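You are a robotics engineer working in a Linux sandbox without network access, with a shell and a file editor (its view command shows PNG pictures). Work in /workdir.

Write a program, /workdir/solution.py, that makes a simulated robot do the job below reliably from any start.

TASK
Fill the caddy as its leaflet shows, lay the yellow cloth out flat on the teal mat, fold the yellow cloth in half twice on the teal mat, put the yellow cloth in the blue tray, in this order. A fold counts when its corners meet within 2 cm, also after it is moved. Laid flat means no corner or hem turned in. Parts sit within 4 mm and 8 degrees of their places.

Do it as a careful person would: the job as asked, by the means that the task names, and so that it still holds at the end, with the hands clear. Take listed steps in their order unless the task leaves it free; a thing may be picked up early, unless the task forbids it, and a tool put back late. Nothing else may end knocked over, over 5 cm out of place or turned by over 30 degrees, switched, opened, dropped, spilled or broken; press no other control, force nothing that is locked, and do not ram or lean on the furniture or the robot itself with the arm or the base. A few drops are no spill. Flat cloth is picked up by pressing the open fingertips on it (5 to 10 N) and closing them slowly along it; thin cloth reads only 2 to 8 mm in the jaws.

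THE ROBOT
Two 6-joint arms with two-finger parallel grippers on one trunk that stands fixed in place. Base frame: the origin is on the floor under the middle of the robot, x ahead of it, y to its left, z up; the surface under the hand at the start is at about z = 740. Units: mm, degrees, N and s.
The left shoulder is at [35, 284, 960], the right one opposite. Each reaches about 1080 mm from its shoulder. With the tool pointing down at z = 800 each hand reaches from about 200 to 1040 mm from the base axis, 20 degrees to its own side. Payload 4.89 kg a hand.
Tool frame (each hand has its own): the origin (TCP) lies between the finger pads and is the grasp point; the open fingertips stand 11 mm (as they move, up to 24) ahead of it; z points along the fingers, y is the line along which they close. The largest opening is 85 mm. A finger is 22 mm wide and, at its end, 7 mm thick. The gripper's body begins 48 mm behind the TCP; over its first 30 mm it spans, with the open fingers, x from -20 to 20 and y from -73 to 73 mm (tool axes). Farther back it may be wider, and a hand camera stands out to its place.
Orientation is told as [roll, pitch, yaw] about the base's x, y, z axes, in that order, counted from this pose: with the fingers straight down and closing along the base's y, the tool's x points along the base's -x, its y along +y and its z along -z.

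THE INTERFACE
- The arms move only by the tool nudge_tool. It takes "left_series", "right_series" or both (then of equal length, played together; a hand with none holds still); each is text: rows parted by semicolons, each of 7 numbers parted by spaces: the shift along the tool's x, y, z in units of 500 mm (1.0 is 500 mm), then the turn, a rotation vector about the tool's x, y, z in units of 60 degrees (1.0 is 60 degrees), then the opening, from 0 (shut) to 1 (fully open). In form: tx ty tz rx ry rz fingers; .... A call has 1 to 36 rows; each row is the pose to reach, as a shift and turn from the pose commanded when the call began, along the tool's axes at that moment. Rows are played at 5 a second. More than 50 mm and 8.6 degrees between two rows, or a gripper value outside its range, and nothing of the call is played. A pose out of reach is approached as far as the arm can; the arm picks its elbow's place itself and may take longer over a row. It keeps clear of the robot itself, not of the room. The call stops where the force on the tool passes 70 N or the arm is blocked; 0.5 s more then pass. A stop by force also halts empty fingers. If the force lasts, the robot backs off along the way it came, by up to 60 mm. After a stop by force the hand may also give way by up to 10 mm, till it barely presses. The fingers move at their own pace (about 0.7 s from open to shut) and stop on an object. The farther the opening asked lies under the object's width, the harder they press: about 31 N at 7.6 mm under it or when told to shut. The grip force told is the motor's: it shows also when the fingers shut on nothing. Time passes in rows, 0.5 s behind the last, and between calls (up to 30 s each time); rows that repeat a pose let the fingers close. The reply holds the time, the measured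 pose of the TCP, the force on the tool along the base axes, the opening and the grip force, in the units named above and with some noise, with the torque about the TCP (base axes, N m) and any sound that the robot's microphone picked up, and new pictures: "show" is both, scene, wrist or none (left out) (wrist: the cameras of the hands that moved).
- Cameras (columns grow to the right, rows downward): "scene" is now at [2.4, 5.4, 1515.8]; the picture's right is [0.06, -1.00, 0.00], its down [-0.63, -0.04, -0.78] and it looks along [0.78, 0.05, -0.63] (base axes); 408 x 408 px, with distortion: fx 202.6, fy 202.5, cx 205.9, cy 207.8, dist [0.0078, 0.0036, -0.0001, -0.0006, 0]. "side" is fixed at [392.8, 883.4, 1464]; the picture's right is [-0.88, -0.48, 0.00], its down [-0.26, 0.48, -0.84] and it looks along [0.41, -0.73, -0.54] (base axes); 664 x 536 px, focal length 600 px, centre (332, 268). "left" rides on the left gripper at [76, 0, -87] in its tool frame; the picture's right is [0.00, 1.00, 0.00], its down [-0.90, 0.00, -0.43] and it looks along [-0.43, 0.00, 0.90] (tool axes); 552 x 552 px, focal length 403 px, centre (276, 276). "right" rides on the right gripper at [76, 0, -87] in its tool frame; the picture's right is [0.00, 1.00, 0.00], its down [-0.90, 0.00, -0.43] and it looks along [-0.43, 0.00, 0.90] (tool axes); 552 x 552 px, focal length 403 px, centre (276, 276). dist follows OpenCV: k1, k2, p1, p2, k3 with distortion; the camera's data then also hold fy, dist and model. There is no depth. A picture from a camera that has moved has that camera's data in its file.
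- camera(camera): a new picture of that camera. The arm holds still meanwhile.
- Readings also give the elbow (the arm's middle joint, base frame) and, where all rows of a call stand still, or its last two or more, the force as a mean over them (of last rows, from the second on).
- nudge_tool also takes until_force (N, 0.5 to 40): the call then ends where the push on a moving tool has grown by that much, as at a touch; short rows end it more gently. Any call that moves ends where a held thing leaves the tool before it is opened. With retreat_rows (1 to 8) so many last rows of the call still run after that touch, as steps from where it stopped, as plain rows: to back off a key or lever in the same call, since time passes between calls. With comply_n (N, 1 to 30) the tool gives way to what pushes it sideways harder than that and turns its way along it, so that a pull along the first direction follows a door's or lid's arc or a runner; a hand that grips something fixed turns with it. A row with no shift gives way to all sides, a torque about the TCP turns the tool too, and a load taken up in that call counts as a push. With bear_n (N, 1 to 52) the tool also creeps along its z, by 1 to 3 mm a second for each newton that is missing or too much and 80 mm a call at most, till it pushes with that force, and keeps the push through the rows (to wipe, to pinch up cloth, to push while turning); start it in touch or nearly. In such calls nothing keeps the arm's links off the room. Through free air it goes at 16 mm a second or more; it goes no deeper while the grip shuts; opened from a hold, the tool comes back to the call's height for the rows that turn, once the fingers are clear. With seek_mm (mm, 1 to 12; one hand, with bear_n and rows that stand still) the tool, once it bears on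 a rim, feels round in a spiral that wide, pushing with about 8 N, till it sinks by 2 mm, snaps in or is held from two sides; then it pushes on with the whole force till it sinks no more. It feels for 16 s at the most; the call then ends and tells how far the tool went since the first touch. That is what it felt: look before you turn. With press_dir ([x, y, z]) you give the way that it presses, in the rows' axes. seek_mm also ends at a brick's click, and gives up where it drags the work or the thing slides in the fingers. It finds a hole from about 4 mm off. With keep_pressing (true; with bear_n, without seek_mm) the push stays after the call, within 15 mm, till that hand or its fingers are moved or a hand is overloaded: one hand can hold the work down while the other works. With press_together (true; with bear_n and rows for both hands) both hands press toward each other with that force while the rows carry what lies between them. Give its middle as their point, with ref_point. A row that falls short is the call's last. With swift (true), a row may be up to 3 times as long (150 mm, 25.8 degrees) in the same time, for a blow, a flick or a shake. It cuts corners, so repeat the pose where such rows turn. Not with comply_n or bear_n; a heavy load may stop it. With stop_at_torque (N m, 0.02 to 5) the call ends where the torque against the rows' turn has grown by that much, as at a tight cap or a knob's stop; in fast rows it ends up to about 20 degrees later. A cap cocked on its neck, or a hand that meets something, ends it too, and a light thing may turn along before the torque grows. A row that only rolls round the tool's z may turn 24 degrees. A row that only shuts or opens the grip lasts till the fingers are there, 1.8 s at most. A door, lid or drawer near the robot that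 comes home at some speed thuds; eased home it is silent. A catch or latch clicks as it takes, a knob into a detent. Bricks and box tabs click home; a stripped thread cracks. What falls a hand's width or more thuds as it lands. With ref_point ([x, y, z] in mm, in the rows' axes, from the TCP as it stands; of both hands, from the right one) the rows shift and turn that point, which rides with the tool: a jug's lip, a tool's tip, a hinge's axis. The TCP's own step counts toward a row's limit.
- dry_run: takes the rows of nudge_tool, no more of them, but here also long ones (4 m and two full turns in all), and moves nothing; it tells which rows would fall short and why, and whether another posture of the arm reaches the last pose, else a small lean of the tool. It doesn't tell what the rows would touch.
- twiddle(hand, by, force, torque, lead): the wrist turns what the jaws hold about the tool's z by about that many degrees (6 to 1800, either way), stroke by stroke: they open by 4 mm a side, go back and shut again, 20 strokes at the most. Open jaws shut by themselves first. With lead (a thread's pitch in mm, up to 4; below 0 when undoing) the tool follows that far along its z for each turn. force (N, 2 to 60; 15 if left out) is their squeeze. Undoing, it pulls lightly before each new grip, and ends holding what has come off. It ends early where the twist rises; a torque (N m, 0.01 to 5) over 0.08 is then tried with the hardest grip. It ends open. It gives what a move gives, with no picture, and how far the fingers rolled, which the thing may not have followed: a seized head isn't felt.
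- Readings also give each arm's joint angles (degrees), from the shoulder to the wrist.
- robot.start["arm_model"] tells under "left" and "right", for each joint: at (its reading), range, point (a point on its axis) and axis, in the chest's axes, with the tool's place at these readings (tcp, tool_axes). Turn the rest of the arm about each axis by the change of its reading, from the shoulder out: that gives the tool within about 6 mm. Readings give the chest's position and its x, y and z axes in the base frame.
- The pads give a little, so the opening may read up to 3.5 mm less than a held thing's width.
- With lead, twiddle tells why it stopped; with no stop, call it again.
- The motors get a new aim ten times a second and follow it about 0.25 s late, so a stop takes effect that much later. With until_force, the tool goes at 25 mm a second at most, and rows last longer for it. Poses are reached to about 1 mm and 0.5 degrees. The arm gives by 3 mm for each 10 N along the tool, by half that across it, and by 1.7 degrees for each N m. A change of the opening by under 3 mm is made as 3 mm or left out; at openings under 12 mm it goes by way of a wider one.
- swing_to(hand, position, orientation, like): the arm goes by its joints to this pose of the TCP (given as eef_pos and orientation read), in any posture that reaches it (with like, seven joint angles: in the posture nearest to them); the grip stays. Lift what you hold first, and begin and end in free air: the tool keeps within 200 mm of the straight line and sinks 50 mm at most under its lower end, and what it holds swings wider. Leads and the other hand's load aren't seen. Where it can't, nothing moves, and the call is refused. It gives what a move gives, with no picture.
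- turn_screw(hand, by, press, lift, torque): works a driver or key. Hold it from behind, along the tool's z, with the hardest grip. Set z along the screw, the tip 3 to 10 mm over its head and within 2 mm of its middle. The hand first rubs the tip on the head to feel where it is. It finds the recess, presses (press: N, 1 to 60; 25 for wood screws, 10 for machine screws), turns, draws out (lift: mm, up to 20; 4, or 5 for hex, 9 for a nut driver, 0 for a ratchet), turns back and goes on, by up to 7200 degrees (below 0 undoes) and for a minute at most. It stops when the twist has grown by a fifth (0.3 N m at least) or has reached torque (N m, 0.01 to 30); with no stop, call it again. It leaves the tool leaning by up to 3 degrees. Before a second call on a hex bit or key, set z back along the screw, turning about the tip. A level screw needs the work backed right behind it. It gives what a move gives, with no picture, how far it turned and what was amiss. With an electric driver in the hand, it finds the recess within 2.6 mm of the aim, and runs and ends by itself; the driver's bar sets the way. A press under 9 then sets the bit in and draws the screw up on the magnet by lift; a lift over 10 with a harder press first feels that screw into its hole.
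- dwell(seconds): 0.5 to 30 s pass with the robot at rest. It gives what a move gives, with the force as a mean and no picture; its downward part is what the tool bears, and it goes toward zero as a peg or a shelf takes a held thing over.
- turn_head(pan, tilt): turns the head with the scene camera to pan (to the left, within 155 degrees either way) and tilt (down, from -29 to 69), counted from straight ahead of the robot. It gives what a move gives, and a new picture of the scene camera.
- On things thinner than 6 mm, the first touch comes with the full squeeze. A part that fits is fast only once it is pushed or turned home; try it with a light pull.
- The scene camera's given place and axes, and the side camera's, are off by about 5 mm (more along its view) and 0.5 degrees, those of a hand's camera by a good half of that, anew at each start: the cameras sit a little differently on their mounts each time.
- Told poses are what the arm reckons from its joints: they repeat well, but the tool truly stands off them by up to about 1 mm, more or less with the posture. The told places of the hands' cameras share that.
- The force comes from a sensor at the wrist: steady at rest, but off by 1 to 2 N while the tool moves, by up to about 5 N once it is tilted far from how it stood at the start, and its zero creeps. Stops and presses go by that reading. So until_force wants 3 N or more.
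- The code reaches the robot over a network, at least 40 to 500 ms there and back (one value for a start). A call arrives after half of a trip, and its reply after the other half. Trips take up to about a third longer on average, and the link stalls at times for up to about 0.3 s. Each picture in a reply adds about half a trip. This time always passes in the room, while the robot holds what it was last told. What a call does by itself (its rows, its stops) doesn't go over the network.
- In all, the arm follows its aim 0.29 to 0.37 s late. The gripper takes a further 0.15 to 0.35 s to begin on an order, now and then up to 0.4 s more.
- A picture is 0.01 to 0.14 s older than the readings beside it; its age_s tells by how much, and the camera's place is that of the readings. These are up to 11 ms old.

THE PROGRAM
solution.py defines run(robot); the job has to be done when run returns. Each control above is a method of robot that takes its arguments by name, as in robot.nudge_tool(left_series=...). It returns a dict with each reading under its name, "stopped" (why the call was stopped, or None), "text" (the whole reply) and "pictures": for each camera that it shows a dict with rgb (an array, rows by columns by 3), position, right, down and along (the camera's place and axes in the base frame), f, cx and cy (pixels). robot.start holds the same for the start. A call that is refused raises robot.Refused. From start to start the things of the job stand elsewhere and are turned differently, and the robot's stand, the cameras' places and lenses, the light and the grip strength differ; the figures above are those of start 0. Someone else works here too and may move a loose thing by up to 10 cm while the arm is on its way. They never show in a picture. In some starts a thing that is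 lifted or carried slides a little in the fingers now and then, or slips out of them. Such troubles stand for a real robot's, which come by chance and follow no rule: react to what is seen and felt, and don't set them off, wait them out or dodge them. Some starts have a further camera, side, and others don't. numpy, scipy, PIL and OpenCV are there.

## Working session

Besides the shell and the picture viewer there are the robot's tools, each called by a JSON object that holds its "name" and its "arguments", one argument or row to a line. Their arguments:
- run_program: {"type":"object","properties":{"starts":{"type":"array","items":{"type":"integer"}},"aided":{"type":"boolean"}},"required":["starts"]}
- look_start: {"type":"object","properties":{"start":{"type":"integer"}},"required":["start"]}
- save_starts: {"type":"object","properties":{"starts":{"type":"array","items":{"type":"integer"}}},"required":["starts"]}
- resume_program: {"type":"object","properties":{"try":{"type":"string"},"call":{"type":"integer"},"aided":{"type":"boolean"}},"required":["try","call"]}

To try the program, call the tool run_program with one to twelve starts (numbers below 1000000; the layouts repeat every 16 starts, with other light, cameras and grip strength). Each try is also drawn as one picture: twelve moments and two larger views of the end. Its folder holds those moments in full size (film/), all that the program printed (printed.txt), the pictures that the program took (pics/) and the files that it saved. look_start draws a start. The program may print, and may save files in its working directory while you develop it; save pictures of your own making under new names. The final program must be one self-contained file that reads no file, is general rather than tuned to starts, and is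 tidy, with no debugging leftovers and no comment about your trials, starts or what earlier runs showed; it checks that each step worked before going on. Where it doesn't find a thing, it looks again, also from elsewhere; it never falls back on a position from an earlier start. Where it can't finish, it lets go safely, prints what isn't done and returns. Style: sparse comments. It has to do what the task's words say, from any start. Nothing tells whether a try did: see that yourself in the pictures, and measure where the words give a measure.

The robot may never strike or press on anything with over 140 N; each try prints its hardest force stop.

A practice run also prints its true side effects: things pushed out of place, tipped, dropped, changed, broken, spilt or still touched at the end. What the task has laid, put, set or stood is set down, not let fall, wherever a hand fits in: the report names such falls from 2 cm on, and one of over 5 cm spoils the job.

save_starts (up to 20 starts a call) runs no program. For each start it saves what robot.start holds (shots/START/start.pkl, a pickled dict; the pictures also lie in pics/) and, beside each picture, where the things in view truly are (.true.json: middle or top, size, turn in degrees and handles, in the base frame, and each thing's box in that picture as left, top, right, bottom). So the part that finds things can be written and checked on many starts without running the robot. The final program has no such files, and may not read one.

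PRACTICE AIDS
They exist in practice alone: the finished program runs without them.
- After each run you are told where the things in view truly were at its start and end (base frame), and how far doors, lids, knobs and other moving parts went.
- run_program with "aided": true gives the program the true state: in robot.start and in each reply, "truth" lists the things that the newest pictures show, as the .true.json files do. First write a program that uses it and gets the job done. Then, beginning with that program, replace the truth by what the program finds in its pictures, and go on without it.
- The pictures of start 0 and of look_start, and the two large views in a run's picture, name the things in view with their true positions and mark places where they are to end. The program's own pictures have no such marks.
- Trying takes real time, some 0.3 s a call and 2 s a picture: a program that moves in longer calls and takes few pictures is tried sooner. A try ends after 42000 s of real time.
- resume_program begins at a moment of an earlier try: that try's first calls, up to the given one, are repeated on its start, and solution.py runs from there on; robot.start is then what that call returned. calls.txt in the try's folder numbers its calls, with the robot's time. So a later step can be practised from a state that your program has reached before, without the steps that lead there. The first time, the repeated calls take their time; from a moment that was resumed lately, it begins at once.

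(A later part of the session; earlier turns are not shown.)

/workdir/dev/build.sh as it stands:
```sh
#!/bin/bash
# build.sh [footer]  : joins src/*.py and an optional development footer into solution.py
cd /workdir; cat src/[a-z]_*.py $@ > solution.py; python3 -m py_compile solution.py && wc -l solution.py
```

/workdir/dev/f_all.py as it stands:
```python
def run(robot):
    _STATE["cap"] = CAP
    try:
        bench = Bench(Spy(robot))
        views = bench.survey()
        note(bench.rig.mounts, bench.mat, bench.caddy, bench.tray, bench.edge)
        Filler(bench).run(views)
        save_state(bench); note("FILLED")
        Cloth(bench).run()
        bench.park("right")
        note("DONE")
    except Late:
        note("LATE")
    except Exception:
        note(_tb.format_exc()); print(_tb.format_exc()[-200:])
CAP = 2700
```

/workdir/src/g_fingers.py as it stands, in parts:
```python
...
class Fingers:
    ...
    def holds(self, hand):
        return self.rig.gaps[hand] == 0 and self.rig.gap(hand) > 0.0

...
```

```bash
cd /workdir; cat src/h_cloth.py
```

```text
# ---------------------------------------------------------------- spreading, folding and putting away the cloth

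class Cloth:
    """The work on the cloth. It is taken by its faces where it has been made to stand over the table's edge."""

    TOP, OVERHANG, STANDOFF, INSET = MAT_HEIGHT + 1, 28.0, 9.0, 22.0

    def __init__(self, bench):
        self.bench, self.rig, self.fingers = bench, bench.rig, Fingers(bench)
        self.edge = bench.edge
        self.lane = -np.clip(0.15 * bench.mat[1], -15, 30)
        self.xy = np.array([140.0, -320.0])

    def run(self):
        for _ in range(3):
            flat = self.spread()
            try:
                self.put_away(self.fold_again(self.fold_once(flat)))
                return
            except Setback as setback:
                note("@@SETBACK", setback)
                self.set_down()
        raise Trouble("the cloth is not folded and in the tray")

    # -- looking

    def outline(self, views, thickness=1.0):
        outline = Outline(self.bench, views, self.xy, thickness)
        if not outline.found:
            raise Setback("the cloth is not where it was")
        return outline

    def find(self, thickness=1.0):
        """The cloth's whole outline, wherever it lies, as the right hand sees it from two sides or more."""
        bench, arm, views = self.bench, self.rig.arms["right"], []

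        def sighted(view, xy):
            outline = Outline(bench, [view], own_axes(xy, bench.mat), thickness)
            return outline.middle if outline.found else None

        bench.park("left")
        for yaw in (0, 90, -50, 140, 30):
            xy = bench.on_mat(*self.xy)[:2]
            views.append(bench.look("right", xy, 410, roll=yaw - arm.bearing(xy)))
            outline = Outline(bench, views, self.xy, thickness)
            if not outline.found:
                self.xy, views = bench.search("yellow cloth", sighted, xy), []
                bench.park("left")
            elif outline.whole and len(views) > 1:
                break
            else:
                self.xy = outline.middle if outline.whole else (outline.middle + outline.points[outline.cut].mean(0)) / 2
        outline = self.outline(views, thickness)
        self.xy = outline.middle
        note("@find", len(views), round(outline.share, 2), show=outline)
        return outline

    def watch(self, hands, x, y, span, bank):
        """What these hands see from well above the table, their cameras looking in from both sides."""
        fingers = self.fingers
        ways = {}
        for hand in hands:
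            grip = abreast(np.array([x, y]), span, 0.0)[hand].but(bank=bank)
            ways[hand] = [fingers.in_reach(hand, fingers.pose(grip, WIDE, 250))]
        if len(hands) > 1 and fingers.tips("left")[1] - fingers.tips("right")[1] < 150:
            ways = {h: [shifted(self.rig.pose(h), (0, 70 * OUTER[h], 40))] + way for h, way in ways.items()}
        fingers.check(self.rig.move(ways, gaps=dict.fromkeys(hands, WIDE), step=44, settle=3))
        return {hand: self.rig.view(hand) for hand in hands}

    def watch_edge(self, hands, y, span):
        self.xy = np.array([self.edge + 120, y])
        return self.watch(hands, self.edge - 75, y, span, 25)

    def see(self, xy, thickness=1.0):
        """The outline of the cloth that has been laid down here."""
        self.xy = np.array(xy)
        outline = self.outline(self.watch(HANDS, xy[0] - 45, xy[1], 220, 10).values(), thickness)
        note("@see", round(outline.share, 2), outline.whole, sides_of(outline.box())[:2], sides_of(outline.quad()).round(),
             [(round(c.angle), round(c.blunt), round(c.merit, 1)) for c in outline.corners], show=outline)
        self.xy = outline.middle
        return outline

    # -- taking

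    def take_heap(self, outline):
        """Pinches the cloth beside a tip that sticks out, which keeps the pinch off the cloth's diagonal."""
        fingers, gap = self.fingers, 48.0
        tip = max(outline.points, key=lambda p: norm(p - outline.middle) - 0.5 * norm(p))
        inward = unit(outline.middle - tip)
        target = tip + 65 * inward - 35 * left_of(inward) * np.sign(left_of(inward)[0])
        spots = outline.origin + 8 * np.argwhere(outline.depths[::8, ::8] > 14)[:, ::-1]
        base = own_axes(self.rig.arms["right"].base, self.bench.mat)
        best = (np.inf, None)
        for xy in sorted(spots, key=lambda p: norm(p - target)):
            if norm(xy - target) / 12 > best[0]:
                break
            for out in heading(xy - base) + np.array([90, 65, 115]):
                feet = [xy + a * toward(out) + b * toward(out + 90) for a in (-gap / 2 - 7, gap / 2 + 7) for b in (-11, 11)]
                if outline.depth(np.array(feet)).min() > 3:
                    grip = Grip(xy, self.TOP, 1, out)
                    best = min(best, (fingers.orient("right", grip, gap) + norm(xy - target) / 12, grip), key=lambda b: b[0])
                    break
        grip = best[1]
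        if grip is None:
            raise Trouble("the cloth is out of reach")
        seen = self.outline([fingers.hover("right", grip, 170)])
        note("@hover", tip, target, grip.place, seen.depth(grip.place[None]), norm(seen.middle - outline.middle), show=seen)
        if seen.depth(grip.place[None])[0] < 10:
            raise Setback("the cloth is not where it was")
        if not fingers.pinch("right", grip, gap):
            raise Setback("the fingers shut on nothing")
        away = unit(base - grip.place)
        fingers.sweep({"right": grip.but(out=heading(away), lean=0.0, side=np.sign(toward(grip.out + 90 * grip.side) @ left_of(away)))},
                      (30, 200, 0), (70, 390, 0), step=28, settle=0)

    def take_tip(self, hand, outline):
        """Takes the cloth by the tip that trails toward the robot, while the other hand holds on."""
        fingers, holder = self.fingers, other(hand)
        for _ in range(4):
            tip = outline.points[np.argmin(outline.points[:, 0])]
            missing = tip[0] - (self.edge - self.OVERHANG - 7)
            if abs(missing) < 9:
                y = outline.points[np.abs(outline.points[:, 0] - tip[0] - 8) < 8, 1]
                y = y[np.abs(y - tip[1]) < 30].mean()
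                fingers.clamp({hand: Grip((self.edge - self.STANDOFF, y), 2.0, OUTER[hand])})
                return
            x = max(tip[0] + 58, self.edge + 16)
            row = np.c_[np.full(121, x), tip[1] + np.arange(-60, 61)]
            press = row[np.argmax(np.minimum(outline.depth(row), 18) - np.abs(row[:, 1] - tip[1]) / 10)]
            if missing > 0:
                held = fingers.tips(holder)
                fingers.sweep({holder: Grip(held, held[2], OUTER[holder], lean=10.0)}, (missing, 0, -22), settle=0)
            fingers.slide({hand: Grip(press, self.TOP + 3, -1, 90, lean=14.0)}, 12.0, np.array([-missing * (1 if missing > 0 else 1.4), 0]))
            outline = self.outline(self.watch_edge([hand], tip[1], 0).values())
            note("@tip", outline.points[:, 0].min() - self.edge, show=outline)
        raise Setback("the cloth does not slide")

    def slide_hem(self, left, right, thickness):
        """Slides the hem between these corners over the table's edge."""
        middle, span, out = (left + right) / 2, norm(left - right), heading(left - right) + 90
        goal = np.array([self.edge - self.OVERHANG, np.clip(middle[1], self.lane - 25, self.lane + 25)])
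        behind = max(self.OVERHANG + 18, self.edge + 18 - min(left[0], right[0]))
        if span > 200:
            presses = {h: Grip(goal + (behind, side * (span / 2 - 42)), thickness + 2, -1, 90) for h, side in OUTER.items()}
        else:
            presses = {"right": Grip(goal + (behind, 0), thickness + 2, -1, 90)}
        self.slide_to(presses, goal, middle, out, 40.0 if span > 200 else 76.0)
        return goal[1]

    def slide_to(self, presses, goal, middle, out, gap):
        """Slides a hem from middle, facing out, to the goal, facing the robot. The presses are given at their end."""
        angle, end = wrap(180 - out), middle_of(presses)
        start = middle + spin(-angle)[:2, :2] @ (end - goal)
        self.fingers.slide(moved(presses, start - end, -angle), gap, end - start, angle)

    def take_hem(self, y, width, thickness, hands=HANDS):
        """Takes the hem that lies about the table's edge; returns the grips, and each corner's place from its grip."""
        for _ in range(4):
            views = self.watch_edge(hands, y, 220 * (len(hands) - 1))
            box = self.outline(views.values(), thickness).box()
            own = {hand: self.outline([views.get(hand, views["right"])], thickness) for hand in HANDS}
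            corners = {hand: own[hand].tip_near(xy) for hand, xy in zip(HANDS, box)}
            grips = {}
            for hand in hands:
                y = corners[hand][1] - OUTER[hand] * self.INSET if len(hands) > 1 else box[:2, 1].mean()
                grips[hand] = Grip((self.edge - self.STANDOFF, y), thickness / 2 + 1, OUTER[hand], lean=24.0 * (width < 200 and len(hands) > 1))
            over = np.array([self.edge - own[hand].nearest_at(grip.place[1]) for hand, grip in grips.items()])
            note("@hem", over, [c.round() for c in corners.values()], show=own["left"], also=own["right"])
            if np.abs(over - self.OVERHANG).max() < 7:
                self.fingers.clamp(grips)
                return grips, {h: np.array([self.STANDOFF - o, OUTER[h] * self.INSET]) for h, o in zip(grips, over)}
            ends = list(corners.values())
            if len(hands) > 1 and np.isfinite(over).all():
                ends = [np.array([self.edge - o, corner[1]]) for o, corner in zip(over, ends)]
            y = self.slide_hem(*ends, thickness)
        raise Setback("the cloth does not slide")

    def set_down(self):
        """Lays on the mat whatever the hands still hold, and frees them."""
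        rig, fingers = self.rig, self.fingers
        for hand in HANDS:
            if not fingers.holds(hand) or fingers.tips(hand)[2] < 40:
                fingers.drop(hand)
                self.bench.park(hand)
        holding = [hand for hand in HANDS if fingers.holds(hand)]
        if holding:
            self.xy = np.array([-30.0, self.lane])
            grips = abreast(self.xy, 150 * (len(holding) - 1), self.TOP)
            rig.move({h: [fingers.in_reach(h, fingers.pose(grips[h], 0, z)) for z in (fingers.tips(h)[2], 15)] for h in holding}, step=20)
            fingers.drop(*holding)

    # -- spreading

    def trail(self):
        """Hangs the cloth between both hands before the table, and draws it up over the edge."""
        fingers, middle = self.fingers, np.array([self.edge + 238, self.lane - 20])
        span = np.clip(norm(fingers.tips("left") - fingers.tips("right")) - 25, 130, 300)
        fingers.sweep(abreast(middle, span, self.TOP, 25), (130, 170, 15), (290, 320, 0), step=26)
        span = fingers.stretch(400)
        fingers.sweep(abreast(middle, span, self.TOP, 25), (290, 305, 0), (280, 190, 0), step=24, settle=0)
        grips = abreast(middle, span, self.TOP, 10)
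        height = next((z for z in range(15, 150, 15)
                       if self.bench.clearance([fingers.pose(g, 50, z) for g in grips.values()], 50).min() > 15), 150)
        fingers.sweep(grips, (110, max(80, height), -5), (0, height, -5), step=18)
        return middle[1]

    def open_out(self, outline):
        """The lowest tip of a hanging cloth is a corner, and with that one held it is a neighbouring corner."""
        fingers, hand, y = self.fingers, "left", self.lane - 20
        self.take_heap(outline)
        fingers.sweep({"right": Grip((self.edge + 275, y - 30), self.TOP, -1)}, (330, 390, 0), (330, 230, 0), (0, 130, 0), step=26)
        for _ in range(5):
            outline = self.outline(self.watch_edge([hand], y, 60).values())
            note("@trailed", round(outline.share, 2), outline.points[:, 0].min() - self.edge, outline.open_hem(), show=outline)
            if outline.open_hem():
                break
            self.take_tip(hand, outline)
            y, hand = self.trail(), other(hand)
            fingers.drop(hand)
        self.set_down()
        return y

    def lay_flat(self, y):
        fingers = self.fingers
        grips, _ = self.take_hem(y, CLOTH_SIDE, 1.0)
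        depth, middle = self.OVERHANG - self.STANDOFF, np.array([-MAT_SIDE / 2 + 38, self.lane])
        hang, span = CLOTH_SIDE - depth, grips["left"].place[1] - grips["right"].place[1]
        fingers.sweep(abreast(middle, span, self.TOP), (20, 190, 30), (-100, hang + 45, 15), step=26)
        grips = abreast(middle, fingers.stretch(CLOTH_SIDE - 2 * self.INSET + 4), self.TOP)
        fingers.sweep(grips, (-130, hang + 45, 15), (-298, hang + 40, 25), (-300, hang + 12, 25), step=24, settle=4)
        fingers.sweep(grips, (-245, hang - 25, 25), (-120, 122, 35), (-25, 22, 50), (0, 8, 52), step=18)
        fingers.slip_out(grips)
        return self.see(middle + (CLOTH_SIDE / 2 - depth, 0))

    def spread(self):
        """Returns the outline of the flat cloth."""
        outline, lays = None, 0
        for _ in range(8):
            try:
                outline = outline or self.find()
                if np.abs(outline.points).max() < MAT_SIDE / 2 + 4 and outline.flat(lenience=lays // 2):
                    return outline
                y = self.slide_hem(*outline.quad()[:2], 1.0) if outline.open_hem() else self.open_out(outline)
                outline, lays = self.lay_flat(y), lays + 1
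            except Setback as setback:
                note("@@SETBACK", setback)
                self.set_down()
                outline = None
        raise Trouble("the cloth will not lie flat")

    # -- folding

    def fold(self, y, width, thickness, near):
        """Hangs the cloth by its near hem, lays half of it away from the robot and brings the hem back over it."""
        fingers = self.fingers
        grips, offsets = self.take_hem(y, width, thickness)
        depth, half = -np.mean([offset[0] for offset in offsets.values()]), CLOTH_SIDE / 2
        hang, rest = CLOTH_SIDE - depth, half - depth
        grips = moved({h: g.but(z=MAT_HEIGHT + thickness) for h, g in grips.items()}, (near + depth, self.lane) - middle_of(grips))
        fingers.sweep(grips, (60, 190, 30), (28, hang + 35, 8), (28, hang + 10, 0), step=24, settle=4)
        fingers.sweep(grips, (-30, hang - 28, -5), (-rest - 15, rest + 8, -5), (-rest + 25, rest - 4, -8), step=16, settle=3)
        lower = {}
        for hand, grip in grips.items():
            outline = self.outline([self.rig.view(hand)], thickness)
            corner = outline.corner_near(grip.place + offsets[hand], 55)
            note("@lower", hand, corner and (corner.tip - grip.place - offsets[hand], corner.tip, corner.merit), show=outline)
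            if corner is None:
                raise Setback("the lower hem does not lie flat")
            lower[hand] = corner.tip
        angle = heading(lower["left"] - lower["right"]) - heading(sum(OUTER[h] * (g.place + offsets[h]) for h, g in grips.items()))
        ends = np.mean([lower[h] - spin(angle)[:2, :2] @ offsets[h] for h in HANDS], 0)
        grips = moved(grips, ends - middle_of(grips), angle)
        fingers.sweep(grips, (-rest + 30, rest - 8, 5), (-65, 90, 25), (-30, 48, 42), step=14)
        note("@@near", eyes=grips)
        fingers.sweep(grips, (0, 9 + thickness, 50), step=10)
        note("@@placed", eyes=grips)
        fingers.slip_out(grips)
        return self.folded(ends + (rest / 2, 0), 3 * thickness, width, half)

    def folded(self, xy, thickness, width, length):
        """The outline, if it is an oblong of about this size."""
        outline = self.see(xy, thickness)
        if np.abs(sides_of(outline.box())[:2] - (width, length)).max() > 35:
            raise Setback("the fold is not even")
        return outline

    def fold_once(self, flat):
        note("@FLAT")
        return self.fold(self.slide_hem(*flat.quad()[:2], 1.0), CLOTH_SIDE, 1.0, -168.0)

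    def fold_again(self, strip):
        """Turns the doubled cloth so that one end stands over the edge, and folds it from there."""
        note("@FOLD1")
        box, goal = strip.box(), np.array([self.edge - self.OVERHANG, self.lane])
        near, ends = ("right", box[1:3]) if self.bench.mat[1] > 0 else ("left", box[[3, 0]])
        presses = {hand: Grip(goal + (behind, 0), 8.0, -1, 90, lean) for hand, behind, lean in ((near, 50, 8), (other(near), 262, 0))}
        self.slide_to(presses, goal, ends.mean(0), heading(ends[0] - ends[1]) + 90, 64.0)
        return self.fold(goal[1], CLOTH_SIDE / 2, 3.0, -176.0)

    def put_away(self, stack):
        bench, fingers = self.bench, self.fingers
        note("@FOLD2")
        bench.park("left")
        grips, _ = self.take_hem(self.slide_hem(*stack.box()[:2], 9.0), CLOTH_SIDE / 2, 6.0, ["right"])
        hang = CLOTH_SIDE / 2 - self.OVERHANG + self.STANDOFF
        fingers.sweep(grips, (-60, 110, 35), (-90, hang + 60, 10), settle=0)
        for _ in range(4):
            out, tray = 180 + wrap(bench.tray[3] - bench.mat[3], 90), own_axes(bench.tray, bench.mat)
            grips = {"right": Grip(tray + 42 * toward(out), TRAY_FLOOR, -1, out)}
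            fingers.sweep(grips, (-150, hang + 70, 10), step=26, settle=3)
            if self.tray_stands():
                break
        fingers.sweep(grips, (-175, hang + 60, 15), (-165, hang + 22, 15), (-95, hang - 25, 20), (0, 12, 40), step=16)
        fingers.slip_out(grips, 0.7)
        self.xy = tray
        outline = self.find(9)
        note("@TRAY", sides_of(outline.box())[:2])
        if np.abs(own_axes(placed(np.c_[outline.points, 0 * outline.points[:, 0]], bench.mat), bench.tray)).max() > TRAY_SIDE / 2 + 4:
            raise Setback("the cloth is not in the tray")

    def tray_stands(self):
        """Looks past the hanging cloth at the tray, notes where it is, and tells whether it has stayed."""
        bench, view = self.bench, self.rig.view("right")
        view.clear *= cv2.dilate(view.colour("yellow"), np.ones((13, 13))) < 0.3
        was = bench.tray
        fits = [TRAY.fit([view], where, reaches=(14, 7, 4, 2))
                for where, _ in TRAY.candidates([view], was[:3], 130)]
        best = max(fits, key=lambda where: np.prod(TRAY.support(view, where)))
        note("@tray", best - was, TRAY.support(view, best))
        if TRAY.support(view, best)[0] > 0.6:
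            bench.tray = best
        return norm(bench.tray[:2] - was[:2]) < 8
```

```bash
cd /workdir; sed -i 's/self.rig.gap(hand) > 0.0$/self.rig.gap(hand) > -1.0/' src/g_fingers.py; grep -n "def holds" -A1 src/g_fingers.py; dev/build.sh dev/f_common.py dev/f_all.py
```

```text
73:    def holds(self, hand):
74-        return self.rig.gaps[hand] == 0 and self.rig.gap(hand) > -1.0
1873 solution.py
```

{"name": "run_program", "arguments": {
  "starts": [0,1,2,3,4,5,6,7,8,10,11,13],
  "aided": true
}}

```text
start 0: the program ran to its end; ended at 534 s after 240 calls; force stops 2, the hardest at 100 N; side effects: pour cloth is still touched; pressed on the robot itself with the arm or base; picture: runs/035_start0/film.png
truly, at the start (base frame, mm): pouring caddy middle [871.0, 415.0, 762.0], turned 125.0 degrees; three-well mould middle [823.0, -18.0, 750.0], turned 68.0 degrees; pink silicone cup middle [654.0, -118.0, 773.0], turned -98.0 degrees; pink mica pot middle [838.0, 134.0, 762.0], turned 105.0 degrees; pink stirring rod middle [633.0, 283.0, 800.0], turned 4.0 degrees; white silicone cup middle [962.0, 85.0, 773.0], turned 92.0 degrees; white mica pot middle [765.0, 91.0, 762.0], turned -23.0 degrees; white stirring rod middle [629.0, 339.0, 800.0], turned 4.0 degrees; yellow cloth middle [979.0, -329.0, 760.0], its own corners [[910.0, -360.0, 743.0], [994.0, -433.0, 750.0], [1000.0, -312.0, 784.0], [946.0, -191.0, 741.0]], 27% lying open; teal mat top [820.0, 0.0, 742.0], turned -90.0 degrees; pour tray top [730.0, -335.0, 744.0], turned -90.0 degrees; rod block middle [631.0, 311.0, 757.0], turned -86.0 degrees; blue tray middle [730.0, -335.0, 751.0], turned -90.0 degrees
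truly, at the end (base frame, mm): pouring caddy middle [871.0, 415.0, 762.0], turned 125.0 degrees; three-well mould middle [910.0, 442.0, 760.0], turned 125.0 degrees; pink silicone cup middle [882.0, 327.0, 783.0], turned -73.0 degrees; pink mica pot middle [959.0, 372.0, 772.0], turned 90.0 degrees; pink stirring rod middle [845.0, 367.0, 807.0], turned 9.0 degrees; white silicone cup middle [792.0, 456.0, 783.0], turned 78.0 degrees; white mica pot middle [860.0, 513.0, 772.0], turned -29.0 degrees; white stirring rod middle [817.0, 406.0, 807.0], turned -1.0 degrees; yellow cloth middle [799.0, -2.0, 758.0], its own corners [[807.0, 80.0, 743.0], [739.0, -33.0, 743.0], [748.0, 99.0, 747.0], [805.0, -76.0, 752.0]], 20% lying open; teal mat top [820.0, 0.0, 742.0], turned -90.0 degrees; pour tray top [730.0, -335.0, 744.0], turned -90.0 degrees; rod block middle [631.0, 311.0, 757.0], turned -86.0 degrees; blue tray middle [730.0, -335.0, 751.0], turned -90.0 degrees

start 1: the program ran to its end; ended at 575 s after 274 calls; force stops 4, the hardest at 85 N; side effects: none; picture: runs/035_start1/film.png
truly, at the start (base frame, mm): pouring caddy middle [867.0, 452.0, 762.0], turned -172.0 degrees; three-well mould middle [768.0, 32.0, 750.0], turned -7.0 degrees; pink silicone cup middle [750.0, 111.0, 773.0], turned 74.0 degrees; pink mica pot middle [704.0, -55.0, 762.0], turned 145.0 degrees; pink stirring rod middle [663.0, 392.0, 800.0], turned -19.0 degrees; white silicone cup middle [860.0, 281.0, 773.0], turned 78.0 degrees; white mica pot middle [760.0, 190.0, 762.0], turned -24.0 degrees; white stirring rod middle [681.0, 445.0, 800.0], turned -19.0 degrees; yellow cloth middle [964.0, -273.0, 759.0], its own corners [[906.0,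 -261.0, 741.0], [949.0, -367.0, 741.0], [938.0, -366.0, 764.0], [1051.0, -158.0, 741.0]], 28% lying open; teal mat top [820.0, 100.0, 742.0], turned -90.0 degrees; pour tray top [730.0, -235.0, 744.0], turned -90.0 degrees; blue tray middle [730.0, -235.0, 751.0], turned -90.0 degrees; rod block middle [672.0, 418.0, 757.0], turned -109.0 degrees
truly, at the end (base frame, mm): pouring caddy middle [867.0, 452.0, 762.0], turned -172.0 degrees; three-well mould middle [860.0, 498.0, 760.0], turned -172.0 degrees; pink silicone cup middle [949.0, 421.0, 783.0], turned 92.0 degrees; pink mica pot middle [945.0, 510.0, 772.0], turned -167.0 degrees; pink stirring rod middle [897.0, 405.0, 807.0], turned 19.0 degrees; white silicone cup middle [795.0, 399.0, 783.0], turned 85.0 degrees; white mica pot middle [775.0, 487.0, 772.0], turned 24.0 degrees; white stirring rod middle [850.0, 398.0, 807.0], turned 19.0 degrees; yellow cloth middle [790.0, 106.0, 763.0], its own corners [[763.0, 90.0, 745.0], [781.0, 45.0, 743.0], [795.0, 33.0, 745.0], [857.0, 74.0, 747.0]], 14% lying open; teal mat top [820.0, 100.0, 742.0], turned -90.0 degrees; pour tray top [730.0, -235.0, 744.0], turned -90.0 degrees; rod block middle [672.0, 418.0, 757.0], turned -109.0 degrees; blue tray middle [730.0, -235.0, 751.0], turned -90.0 degrees

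start 2: the program ran to its end; ended at 664 s after 321 calls; force stops 3, the hardest at 95 N; side effects: none; picture: runs/035_start2/film.png
truly, at the start (base frame, mm): pouring caddy middle [872.0, 392.0, 762.0], turned -68.0 degrees; three-well mould middle [881.0, 78.0, 750.0], turned -19.0 degrees; pink silicone cup middle [729.0, 196.0, 773.0], turned -57.0 degrees; pink mica pot middle [854.0, -30.0, 762.0], turned -94.0 degrees; pink stirring rod middle [669.0, 284.0, 800.0], turned -21.0 degrees; white silicone cup middle [700.0, -109.0, 773.0], turned -5.0 degrees; white mica pot middle [870.0, 175.0, 762.0], turned -87.0 degrees; white stirring rod middle [689.0, 337.0, 800.0], turned -21.0 degrees; yellow cloth middle [958.0, -337.0, 766.0], its own corners [[901.0, -353.0, 746.0], [967.0, -440.0, 749.0], [917.0, -349.0, 783.0], [956.0, -204.0, 741.0]], 22% lying open; teal mat top [820.0, 0.0, 742.0], turned -90.0 degrees; pour tray top [730.0, -335.0, 744.0], turned -90.0 degrees; rod block middle [679.0, 311.0, 757.0], turned -111.0 degrees; blue tray middle [730.0, -335.0, 751.0], turned -90.0 degrees
truly, at the end (base frame, mm): pouring caddy middle [872.0, 392.0, 762.0], turned -68.0 degrees; three-well mould middle [828.0, 375.0, 760.0], turned -68.0 degrees; pink silicone cup middle [881.0, 480.0, 783.0], turned -66.0 degrees; pink mica pot middle [797.0, 454.0, 772.0], turned -115.0 degrees; pink stirring rod middle [909.0, 433.0, 807.0], turned -128.0 degrees; white silicone cup middle [939.0, 336.0, 783.0], turned -5.0 degrees; white mica pot middle [860.0, 294.0, 772.0], turned -115.0 degrees; white stirring rod middle [927.0, 387.0, 807.0], turned -169.0 degrees; yellow cloth middle [751.0, 12.0, 757.0], its own corners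 [[852.0, 9.0, 743.0], [740.0, -23.0, 743.0], [630.0, -28.0, 743.0], [781.0, -5.0, 744.0]], 20% lying open; teal mat top [820.0, 0.0, 742.0], turned -90.0 degrees; pour tray top [730.0, -335.0, 744.0], turned -90.0 degrees; rod block middle [679.0, 311.0, 757.0], turned -111.0 degrees; blue tray middle [730.0, -335.0, 751.0], turned -90.0 degrees

start 3: the program ran to its end; ended at 572 s after 256 calls; force stops 3, the hardest at 103 N; side effects: pour cloth is still touched; picture: runs/035_start3/film.png
truly, at the start (base frame, mm): pouring caddy middle [857.0, 603.0, 762.0], turned 168.0 degrees; three-well mould middle [876.0, 88.0, 750.0], turned -162.0 degrees; pink silicone cup middle [886.0, 303.0, 773.0], turned 136.0 degrees; pink mica pot middle [726.0, 116.0, 762.0], turned -56.0 degrees; pink stirring rod middle [634.0, 433.0, 800.0], turned -1.0 degrees; white silicone cup middle [675.0, 349.0, 773.0], turned -83.0 degrees; white mica pot middle [735.0, 225.0, 762.0], turned 131.0 degrees; white stirring rod middle [635.0, 489.0, 800.0], turned -1.0 degrees; yellow cloth middle [959.0, -214.0, 761.0], its own corners [[880.0, -217.0, 741.0], [910.0, -323.0, 752.0], [971.0, -279.0, 795.0], [999.0, -83.0, 741.0]], 30% lying open; teal mat top [820.0, 150.0, 742.0], turned -90.0 degrees; pour tray top [730.0, -185.0, 744.0], turned -90.0 degrees; rod block middle [634.0, 461.0, 757.0], turned -91.0 degrees; blue tray middle [730.0, -185.0, 751.0], turned -90.0 degrees
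truly, at the end (base frame, mm): pouring caddy middle [857.0, 603.0, 762.0], turned 168.0 degrees; three-well mould middle [867.0, 649.0, 760.0], turned 169.0 degrees; pink silicone cup middle [924.0, 546.0, 783.0], turned 154.0 degrees; pink mica pot middle [950.0, 632.0, 772.0], turned -27.0 degrees; pink stirring rod middle [869.0, 549.0, 807.0], turned 18.0 degrees; white silicone cup middle [772.0, 579.0, 783.0], turned -64.0 degrees; white mica pot middle [782.0, 667.0, 772.0], turned 159.0 degrees; white stirring rod middle [823.0, 559.0, 807.0], turned 8.0 degrees; yellow cloth middle [608.0, 84.0, 837.0], its own corners [[541.0, 123.0, 727.0], [659.0, 30.0, 743.0], [547.0, 54.0, 808.0], [642.0, 76.0, 845.0]], 11% lying open; teal mat top [820.0, 150.0, 742.0], turned -90.0 degrees; pour tray top [730.0, -185.0, 744.0], turned -90.0 degrees; blue tray middle [730.0, -185.0, 751.0], turned -90.0 degrees; rod block middle [634.0, 461.0, 757.0], turned -91.0 degrees

start 4: the program ran to its end; ended at 571 s after 256 calls; force stops 3, the hardest at 100 N; side effects: pour cloth is still touched; picture: runs/035_start4/film.png
truly, at the start (base frame, mm): pouring caddy middle [876.0, 397.0, 762.0], turned -30.0 degrees; three-well mould middle [870.0, 27.0, 750.0], turned 90.0 degrees; pink silicone cup middle [750.0, 107.0, 773.0], turned -6.0 degrees; pink mica pot middle [736.0, -65.0, 762.0], turned 111.0 degrees; pink stirring rod middle [673.0, 272.0, 800.0], turned 5.0 degrees; white silicone cup middle [656.0, 150.0, 773.0], turned -59.0 degrees; white mica pot middle [900.0, 182.0, 762.0], turned 57.0 degrees; white stirring rod middle [669.0, 328.0, 800.0], turned 5.0 degrees; yellow cloth middle [992.0, -373.0, 761.0], its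 own corners [[938.0, -397.0, 747.0], [1024.0, -474.0, 755.0], [1074.0, -416.0, 786.0], [963.0, -240.0, 741.0]], 25% lying open; teal mat top [820.0, 0.0, 742.0], turned -90.0 degrees; pour tray top [730.0, -335.0, 744.0], turned -90.0 degrees; rod block middle [671.0, 300.0, 757.0], turned -85.0 degrees; blue tray middle [730.0, -335.0, 751.0], turned -90.0 degrees
truly, at the end (base frame, mm): pouring caddy middle [876.0, 397.0, 762.0], turned -30.0 degrees; three-well mould middle [853.0, 356.0, 760.0], turned -31.0 degrees; pink silicone cup middle [830.0, 472.0, 783.0], turned 12.0 degrees; pink mica pot middle [778.0, 399.0, 772.0], turned 141.0 degrees; pink stirring rod middle [880.0, 452.0, 807.0], turned -66.0 degrees; white silicone cup middle [965.0, 393.0, 783.0], turned -41.0 degrees; white mica pot middle [927.0, 313.0, 772.0], turned 67.0 degrees; white stirring rod middle [922.0, 428.0, 807.0], turned -86.0 degrees; yellow cloth middle [802.0, -3.0, 756.0], its own corners [[776.0, 43.0, 743.0], [845.0, 94.0, 745.0], [696.0, 34.0, 743.0], [852.0, -110.0, 743.0]], 25% lying open; teal mat top [820.0, 0.0, 742.0], turned -90.0 degrees; pour tray top [730.0, -335.0, 744.0], turned -90.0 degrees; blue tray middle [730.0, -335.0, 751.0], turned -90.0 degrees; rod block middle [671.0, 300.0, 757.0], turned -85.0 degrees

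start 5: the program ran to its end; ended at 602 s after 281 calls; force stops 1, the hardest at 87 N; side effects: pour cloth is still touched; picture: runs/035_start5/film.png
truly, at the start (base frame, mm): pouring caddy middle [894.0, 521.0, 762.0], turned 104.0 degrees; three-well mould middle [755.0, 160.0, 750.0], turned -10.0 degrees; pink silicone cup middle [707.0, 57.0, 773.0], turned -32.0 degrees; pink mica pot middle [969.0, 168.0, 762.0], turned 134.0 degrees; pink stirring rod middle [652.0, 350.0, 800.0], turned -8.0 degrees; white silicone cup middle [799.0, -57.0, 773.0], turned -155.0 degrees; white mica pot middle [705.0, 236.0, 762.0], turned 54.0 degrees; white stirring rod middle [660.0, 406.0, 800.0], turned -8.0 degrees; yellow cloth middle [975.0, -199.0, 758.0], its own corners [[913.0, -185.0, 741.0], [937.0, -309.0, 741.0], [969.0, -299.0, 741.0], [1067.0, -85.0, 741.0]], 31% lying open; teal mat top [820.0, 100.0, 742.0], turned -90.0 degrees; pour tray top [730.0, -235.0, 744.0], turned -90.0 degrees; rod block middle [656.0, 378.0, 757.0], turned -98.0 degrees; blue tray middle [730.0, -235.0, 751.0], turned -90.0 degrees
truly, at the end (base frame, mm): pouring caddy middle [894.0, 521.0, 762.0], turned 104.0 degrees; three-well mould middle [940.0, 533.0, 760.0], turned 104.0 degrees; pink silicone cup middle [873.0, 435.0, 783.0], turned -38.0 degrees; pink mica pot middle [960.0, 450.0, 772.0], turned 107.0 degrees; pink stirring rod middle [852.0, 485.0, 807.0], turned -5.0 degrees; white silicone cup middle [835.0, 586.0, 783.0], turned -81.0 degrees; white mica pot middle [919.0, 616.0, 772.0], turned 128.0 degrees; white stirring rod middle [840.0, 532.0, 807.0], turned 5.0 degrees; yellow cloth middle [628.0, -161.0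, 774.0], its own corners [[592.0, -137.0, 756.0], [624.0, -283.0, 745.0], [563.0, -133.0, 799.0], [668.0, -118.0, 741.0]], 22% lying open; teal mat top [820.0, 100.0, 742.0], turned -90.0 degrees; pour tray top [731.0, -235.0, 744.0], turned -90.0 degrees; blue tray middle [731.0, -235.0, 751.0], turned -90.0 degrees

start 6: the program ran to its end; ended at 587 s after 250 calls; force stops 3, the hardest at 80 N; side effects: pour cloth is still touched; picture: runs/035_start6/film.png
truly, at the start (base frame, mm): pouring caddy middle [906.0, 602.0, 762.0], turned -97.0 degrees; three-well mould middle [874.0, 244.0, 750.0], turned -80.0 degrees; pink silicone cup middle [783.0, 276.0, 773.0], turned 179.0 degrees; pink mica pot middle [906.0, 110.0, 762.0], turned -49.0 degrees; pink stirring rod middle [685.0, 500.0, 800.0], turned -28.0 degrees; white silicone cup middle [688.0, 347.0, 773.0], turned -108.0 degrees; white mica pot middle [723.0, 63.0, 762.0], turned -12.0 degrees; white stirring rod middle [712.0, 550.0, 800.0], turned -28.0 degrees; yellow cloth middle [959.0, -151.0, 762.0], its own corners [[894.0, -136.0, 741.0], [931.0, -242.0, 756.0], [1002.0, -158.0, 767.0], [1000.0, -22.0, 741.0]], 25% lying open; teal mat top [820.0, 200.0, 742.0], turned -90.0 degrees; pour tray top [730.0, -135.0, 744.0], turned -90.0 degrees; rod block middle [698.0, 525.0, 757.0], turned -118.0 degrees; blue tray middle [730.0, -135.0, 751.0], turned -90.0 degrees
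truly, at the end (base frame, mm): pouring caddy middle [906.0, 602.0, 762.0], turned -97.0 degrees; three-well mould middle [860.0, 608.0, 760.0], turned -97.0 degrees; pink silicone cup middle [957.0, 674.0, 783.0], turned -136.0 degrees; pink mica pot middle [870.0, 693.0, 772.0], turned 15.0 degrees; pink stirring rod middle [958.0, 619.0, 807.0], turned 105.0 degrees; white silicone cup middle [938.0, 519.0, 783.0], turned -84.0 degrees; white mica pot middle [850.0, 522.0, 772.0], turned 62.0 degrees; white stirring rod middle [953.0, 572.0, 807.0], turned 95.0 degrees; yellow cloth middle [636.0, 131.0, 827.0], its own corners [[694.0, 203.0, 743.0], [647.0, 109.0, 743.0], [638.0, 81.0, 828.0], [619.0, 120.0, 876.0]], 14% lying open; teal mat top [820.0, 200.0, 742.0], turned -90.0 degrees; pour tray top [730.0, -135.0, 744.0], turned -90.0 degrees; blue tray middle [730.0, -135.0, 751.0], turned -90.0 degrees; rod block middle [698.0, 525.0, 757.0], turned -118.0 degrees

start 7: the program ran to its end; ended at 538 s after 240 calls; force stops 1, the hardest at 76 N; side effects: pour cloth is still touched; picture: runs/035_start7/film.png
truly, at the start (base frame, mm): pouring caddy middle [879.0, 517.0, 762.0], turned 165.0 degrees; three-well mould middle [808.0, -54.0, 750.0], turned -15.0 degrees; pink silicone cup middle [690.0, 229.0, 773.0], turned 69.0 degrees; pink mica pot middle [920.0, 185.0, 762.0], turned 30.0 degrees; pink stirring rod middle [651.0, 403.0, 800.0], turned -15.0 degrees; white silicone cup middle [761.0, 112.0, 773.0], turned -66.0 degrees; white mica pot middle [865.0, 99.0, 762.0], turned 176.0 degrees; white stirring rod middle [665.0, 457.0, 800.0], turned -15.0 degrees; yellow cloth middle [971.0, -245.0, 762.0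], its own corners [[905.0, -247.0, 753.0], [953.0, -346.0, 748.0], [910.0, -248.0, 756.0], [1039.0, -139.0, 741.0]], 21% lying open; teal mat top [820.0, 100.0, 742.0], turned -90.0 degrees; pour tray top [730.0, -235.0, 744.0], turned -90.0 degrees; blue tray middle [730.0, -235.0, 751.0], turned -90.0 degrees; rod block middle [658.0, 430.0, 757.0], turned -105.0 degrees
truly, at the end (base frame, mm): pouring caddy middle [879.0, 517.0, 762.0], turned 165.0 degrees; three-well mould middle [891.0, 562.0, 760.0], turned 166.0 degrees; pink silicone cup middle [943.0, 457.0, 783.0], turned 93.0 degrees; pink mica pot middle [973.0, 540.0, 772.0], turned 55.0 degrees; pink stirring rod middle [889.0, 463.0, 807.0], turned 1.0 degrees; white silicone cup middle [793.0, 496.0, 783.0], turned -40.0 degrees; white mica pot middle [808.0, 584.0, 772.0], turned -159.0 degrees; white stirring rod middle [843.0, 475.0, 807.0], turned 0.0 degrees; yellow cloth middle [525.0, 115.0, 1037.0], its own corners [[589.0, 206.0, 988.0], [528.0, -45.0, 1073.0], [563.0, 211.0, 1047.0], [450.0, 186.0, 1003.0]], 27% lying open; teal mat top [820.0, 100.0, 742.0], turned -90.0 degrees; pour tray top [730.0, -235.0, 744.0], turned -90.0 degrees; rod block middle [658.0, 430.0, 757.0], turned -105.0 degrees; blue tray middle [730.0, -235.0, 751.0], turned -90.0 degrees

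start 8: the program ran to its end; ended at 555 s after 250 calls; force stops 4, the hardest at 103 N; side effects: pour cloth is still touched; picture: runs/035_start8/film.png
truly, at the start (base frame, mm): pouring caddy middle [869.0, 429.0, 762.0], turned 25.0 degrees; three-well mould middle [798.0, 189.0, 750.0], turned 57.0 degrees; pink silicone cup middle [678.0, 8.0, 773.0], turned -138.0 degrees; pink mica pot middle [901.0, 15.0, 762.0], turned -165.0 degrees; pink stirring rod middle [659.0, 371.0, 800.0], turned -9.0 degrees; white silicone cup middle [646.0, 181.0, 773.0], turned 12.0 degrees; white mica pot middle [792.0, 15.0, 762.0], turned 128.0 degrees; white stirring rod middle [667.0, 426.0, 800.0], turned -9.0 degrees; yellow cloth middle [955.0, -251.0, 757.0], its own corners [[892.0, -263.0, 741.0], [957.0, -366.0, 741.0], [973.0, -349.0, 762.0], [1005.0, -122.0, 742.0]], 31% lying open; teal mat top [820.0, 50.0, 742.0], turned -90.0 degrees; pour tray top [730.0, -285.0, 744.0], turned -90.0 degrees; rod block middle [663.0, 398.0, 757.0], turned -99.0 degrees; blue tray middle [730.0, -285.0, 751.0], turned -90.0 degrees
truly, at the end (base frame, mm): pouring caddy middle [869.0, 429.0, 762.0], turned 25.0 degrees; three-well mould middle [890.0, 387.0, 760.0], turned 25.0 degrees; pink silicone cup middle [781.0, 434.0, 783.0], turned -103.0 degrees; pink mica pot middle [811.0, 350.0, 772.0], turned -139.0 degrees; pink stirring rod middle [826.0, 464.0, 807.0], turned -33.0 degrees; white silicone cup middle [922.0, 501.0, 783.0], turned 38.0 degrees; white mica pot middle [967.0, 423.0, 772.0], turned 154.0 degrees; white stirring rod middle [870.0, 484.0, 807.0], turned -43.0 degrees; yellow cloth middle [801.0, 46.0, 758.0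], its own corners [[745.0, -13.0, 743.0], [787.0, -25.0, 746.0], [767.0, 131.0, 745.0], [843.0, -38.0, 746.0]], 17% lying open; teal mat top [820.0, 50.0, 742.0], turned -90.0 degrees; rod block middle [663.0, 398.0, 757.0], turned -99.0 degrees; blue tray middle [730.0, -285.0, 751.0], turned -90.0 degrees

start 10: the program ran to its end; ended at 640 s after 240 calls; force stops 0; side effects: pour cloth is still touched; picture: runs/035_start10/film.png
truly, at the start (base frame, mm): pouring caddy middle [911.0, 379.0, 762.0], turned -98.0 degrees; three-well mould middle [624.0, -85.0, 750.0], turned -128.0 degrees; pink silicone cup middle [897.0, -70.0, 773.0], turned -158.0 degrees; pink mica pot middle [830.0, 149.0, 762.0], turned 12.0 degrees; pink stirring rod middle [684.0, 283.0, 800.0], turned 15.0 degrees; white silicone cup middle [740.0, -137.0, 773.0], turned -103.0 degrees; white mica pot middle [758.0, -47.0, 762.0], turned -63.0 degrees; white stirring rod middle [669.0, 338.0, 800.0], turned 15.0 degrees; yellow cloth middle [938.0, -380.0, 765.0], its own corners [[866.0, -401.0, 742.0], [942.0, -492.0, 746.0], [889.0, -453.0, 769.0], [926.0, -274.0, 741.0]], 21% lying open; teal mat top [820.0, 0.0, 742.0], turned -90.0 degrees; pour tray top [730.0, -335.0, 744.0], turned -90.0 degrees; rod block middle [676.0, 311.0, 757.0], turned -75.0 degrees; blue tray middle [730.0, -335.0, 751.0], turned -90.0 degrees
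truly, at the end (base frame, mm): pouring caddy middle [911.0, 379.0, 762.0], turned -98.0 degrees; three-well mould middle [866.0, 385.0, 760.0], turned -98.0 degrees; pink silicone cup middle [963.0, 450.0, 783.0], turned -86.0 degrees; pink mica pot middle [876.0, 470.0, 772.0], turned 75.0 degrees; pink stirring rod middle [964.0, 396.0, 807.0], turned 157.0 degrees; white silicone cup middle [943.0, 297.0, 783.0], turned -41.0 degrees; white mica pot middle [854.0, 299.0, 772.0], turned 49.0 degrees; white stirring rod middle [958.0, 349.0, 807.0], turned 138.0 degrees; yellow cloth middle [701.0, -37.0, 808.0], its own corners [[751.0, -114.0, 760.0], [560.0, -49.0, 714.0], [773.0, 10.0, 743.0], [728.0, -45.0, 849.0]], 32% lying open; teal mat top [820.0, 0.0, 742.0], turned -90.0 degrees; pour tray top [730.0, -335.0, 744.0], turned -90.0 degrees; blue tray middle [730.0, -335.0, 751.0], turned -90.0 degrees; rod block middle [676.0, 311.0, 757.0], turned -75.0 degrees

start 11: the program ran to its end; ended at 641 s after 279 calls; force stops 1, the hardest at 97 N; side effects: pour cloth is still touched; picture: runs/035_start11/film.png
truly, at the start (base frame, mm): pouring caddy middle [874.0, 144.0, 762.0], turned 143.0 degrees; three-well mould middle [943.0, -182.0, 750.0], turned -42.0 degrees; pink silicone cup middle [784.0, -338.0, 773.0], turned 67.0 degrees; pink mica pot middle [784.0, -256.0, 762.0], turned 27.0 degrees; pink stirring rod middle [630.0, 22.0, 800.0], turned -5.0 degrees; white silicone cup middle [872.0, -64.0, 773.0], turned 111.0 degrees; white mica pot middle [771.0, -146.0, 762.0], turned 103.0 degrees; white stirring rod middle [635.0, 78.0, 800.0], turned -5.0 degrees; yellow cloth middle [1008.0, -530.0,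 767.0], its own corners [[928.0, -543.0, 749.0], [989.0, -647.0, 748.0], [1004.0, -607.0, 780.0], [997.0, -400.0, 741.0]], 21% lying open; teal mat top [820.0, -200.0, 742.0], turned -90.0 degrees; pour tray top [730.0, -535.0, 744.0], turned -90.0 degrees; rod block middle [633.0, 50.0, 757.0], turned -95.0 degrees; blue tray middle [730.0, -535.0, 751.0], turned -90.0 degrees
truly, at the end (base frame, mm): pouring caddy middle [874.0, 144.0, 762.0], turned 143.0 degrees; three-well mould middle [902.0, 182.0, 760.0], turned 144.0 degrees; pink silicone cup middle [911.0, 64.0, 783.0], turned 90.0 degrees; pink mica pot middle [970.0, 130.0, 772.0], turned 61.0 degrees; white silicone cup middle [786.0, 157.0, 783.0], turned 124.0 degrees; white mica pot middle [833.0, 233.0, 772.0], turned 127.0 degrees; yellow cloth middle [672.0, -38.0, 753.0], its own corners [[755.0, -160.0, 745.0], [796.0, 62.0, 764.0], [555.0, -34.0, 704.0], [537.0, -15.0, 703.0]], 43% lying open; teal mat top [820.0, -200.0, 742.0], turned -90.0 degrees; pour tray top [730.0, -535.0, 744.0], turned -90.0 degrees; blue tray middle [730.0, -535.0, 751.0], turned -90.0 degrees; rod block middle [633.0, 50.0, 757.0], turned -95.0 degrees; caddy leaflet middle [1164.0, 37.0, 873.0], turned -89.0 degrees

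start 13: the program ran to its end; ended at 528 s after 243 calls; force stops 3, the hardest at 86 N; side effects: pour cloth is still touched; picture: runs/035_start13/film.png
truly, at the start (base frame, mm): pouring caddy middle [886.0, 447.0, 762.0], turned -160.0 degrees; three-well mould middle [793.0, -15.0, 750.0], turned 20.0 degrees; pink silicone cup middle [831.0, 171.0, 773.0], turned 139.0 degrees; pink mica pot middle [658.0, 106.0, 762.0], turned -159.0 degrees; pink stirring rod middle [658.0, 333.0, 800.0], turned 21.0 degrees; white silicone cup middle [937.0, 131.0, 773.0], turned -99.0 degrees; white mica pot middle [703.0, 209.0, 762.0], turned -118.0 degrees; white stirring rod middle [637.0, 385.0, 800.0], turned 21.0 degrees; yellow cloth middle [985.0, -227.0, 764.0], its own corners [[918.0, -233.0, 741.0], [997.0, -319.0, 745.0], [968.0, -317.0, 741.0], [972.0, -110.0, 741.0]], 20% lying open; teal mat top [820.0, 100.0, 742.0], turned -90.0 degrees; pour tray top [730.0, -235.0, 744.0], turned -90.0 degrees; rod block middle [648.0, 359.0, 757.0], turned -69.0 degrees; blue tray middle [730.0, -235.0, 751.0], turned -90.0 degrees
truly, at the end (base frame, mm): pouring caddy middle [886.0, 447.0, 762.0], turned -160.0 degrees; three-well mould middle [870.0, 492.0, 760.0], turned -160.0 degrees; pink silicone cup middle [974.0, 434.0, 783.0], turned 159.0 degrees; pink mica pot middle [951.0, 520.0, 772.0], turned -119.0 degrees; pink stirring rod middle [925.0, 408.0, 807.0], turned 81.0 degrees; white silicone cup middle [827.0, 381.0, 783.0], turned -72.0 degrees; white mica pot middle [789.0, 462.0, 772.0], turned -92.0 degrees; white stirring rod middle [880.0, 392.0, 807.0], turned 90.0 degrees; yellow cloth middle [555.0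, 18.0, 823.0], its own corners [[545.0, -38.0, 718.0], [507.0, 28.0, 848.0], [499.0, 43.0, 766.0], [558.0, 56.0, 722.0]], 13% lying open; teal mat top [820.0, 100.0, 742.0], turned -90.0 degrees; pour tray top [730.0, -235.0, 744.0], turned -90.0 degrees; blue tray middle [730.0, -235.0, 751.0], turned -90.0 degrees; rod block middle [648.0, 359.0, 757.0], turned -69.0 degrees
```

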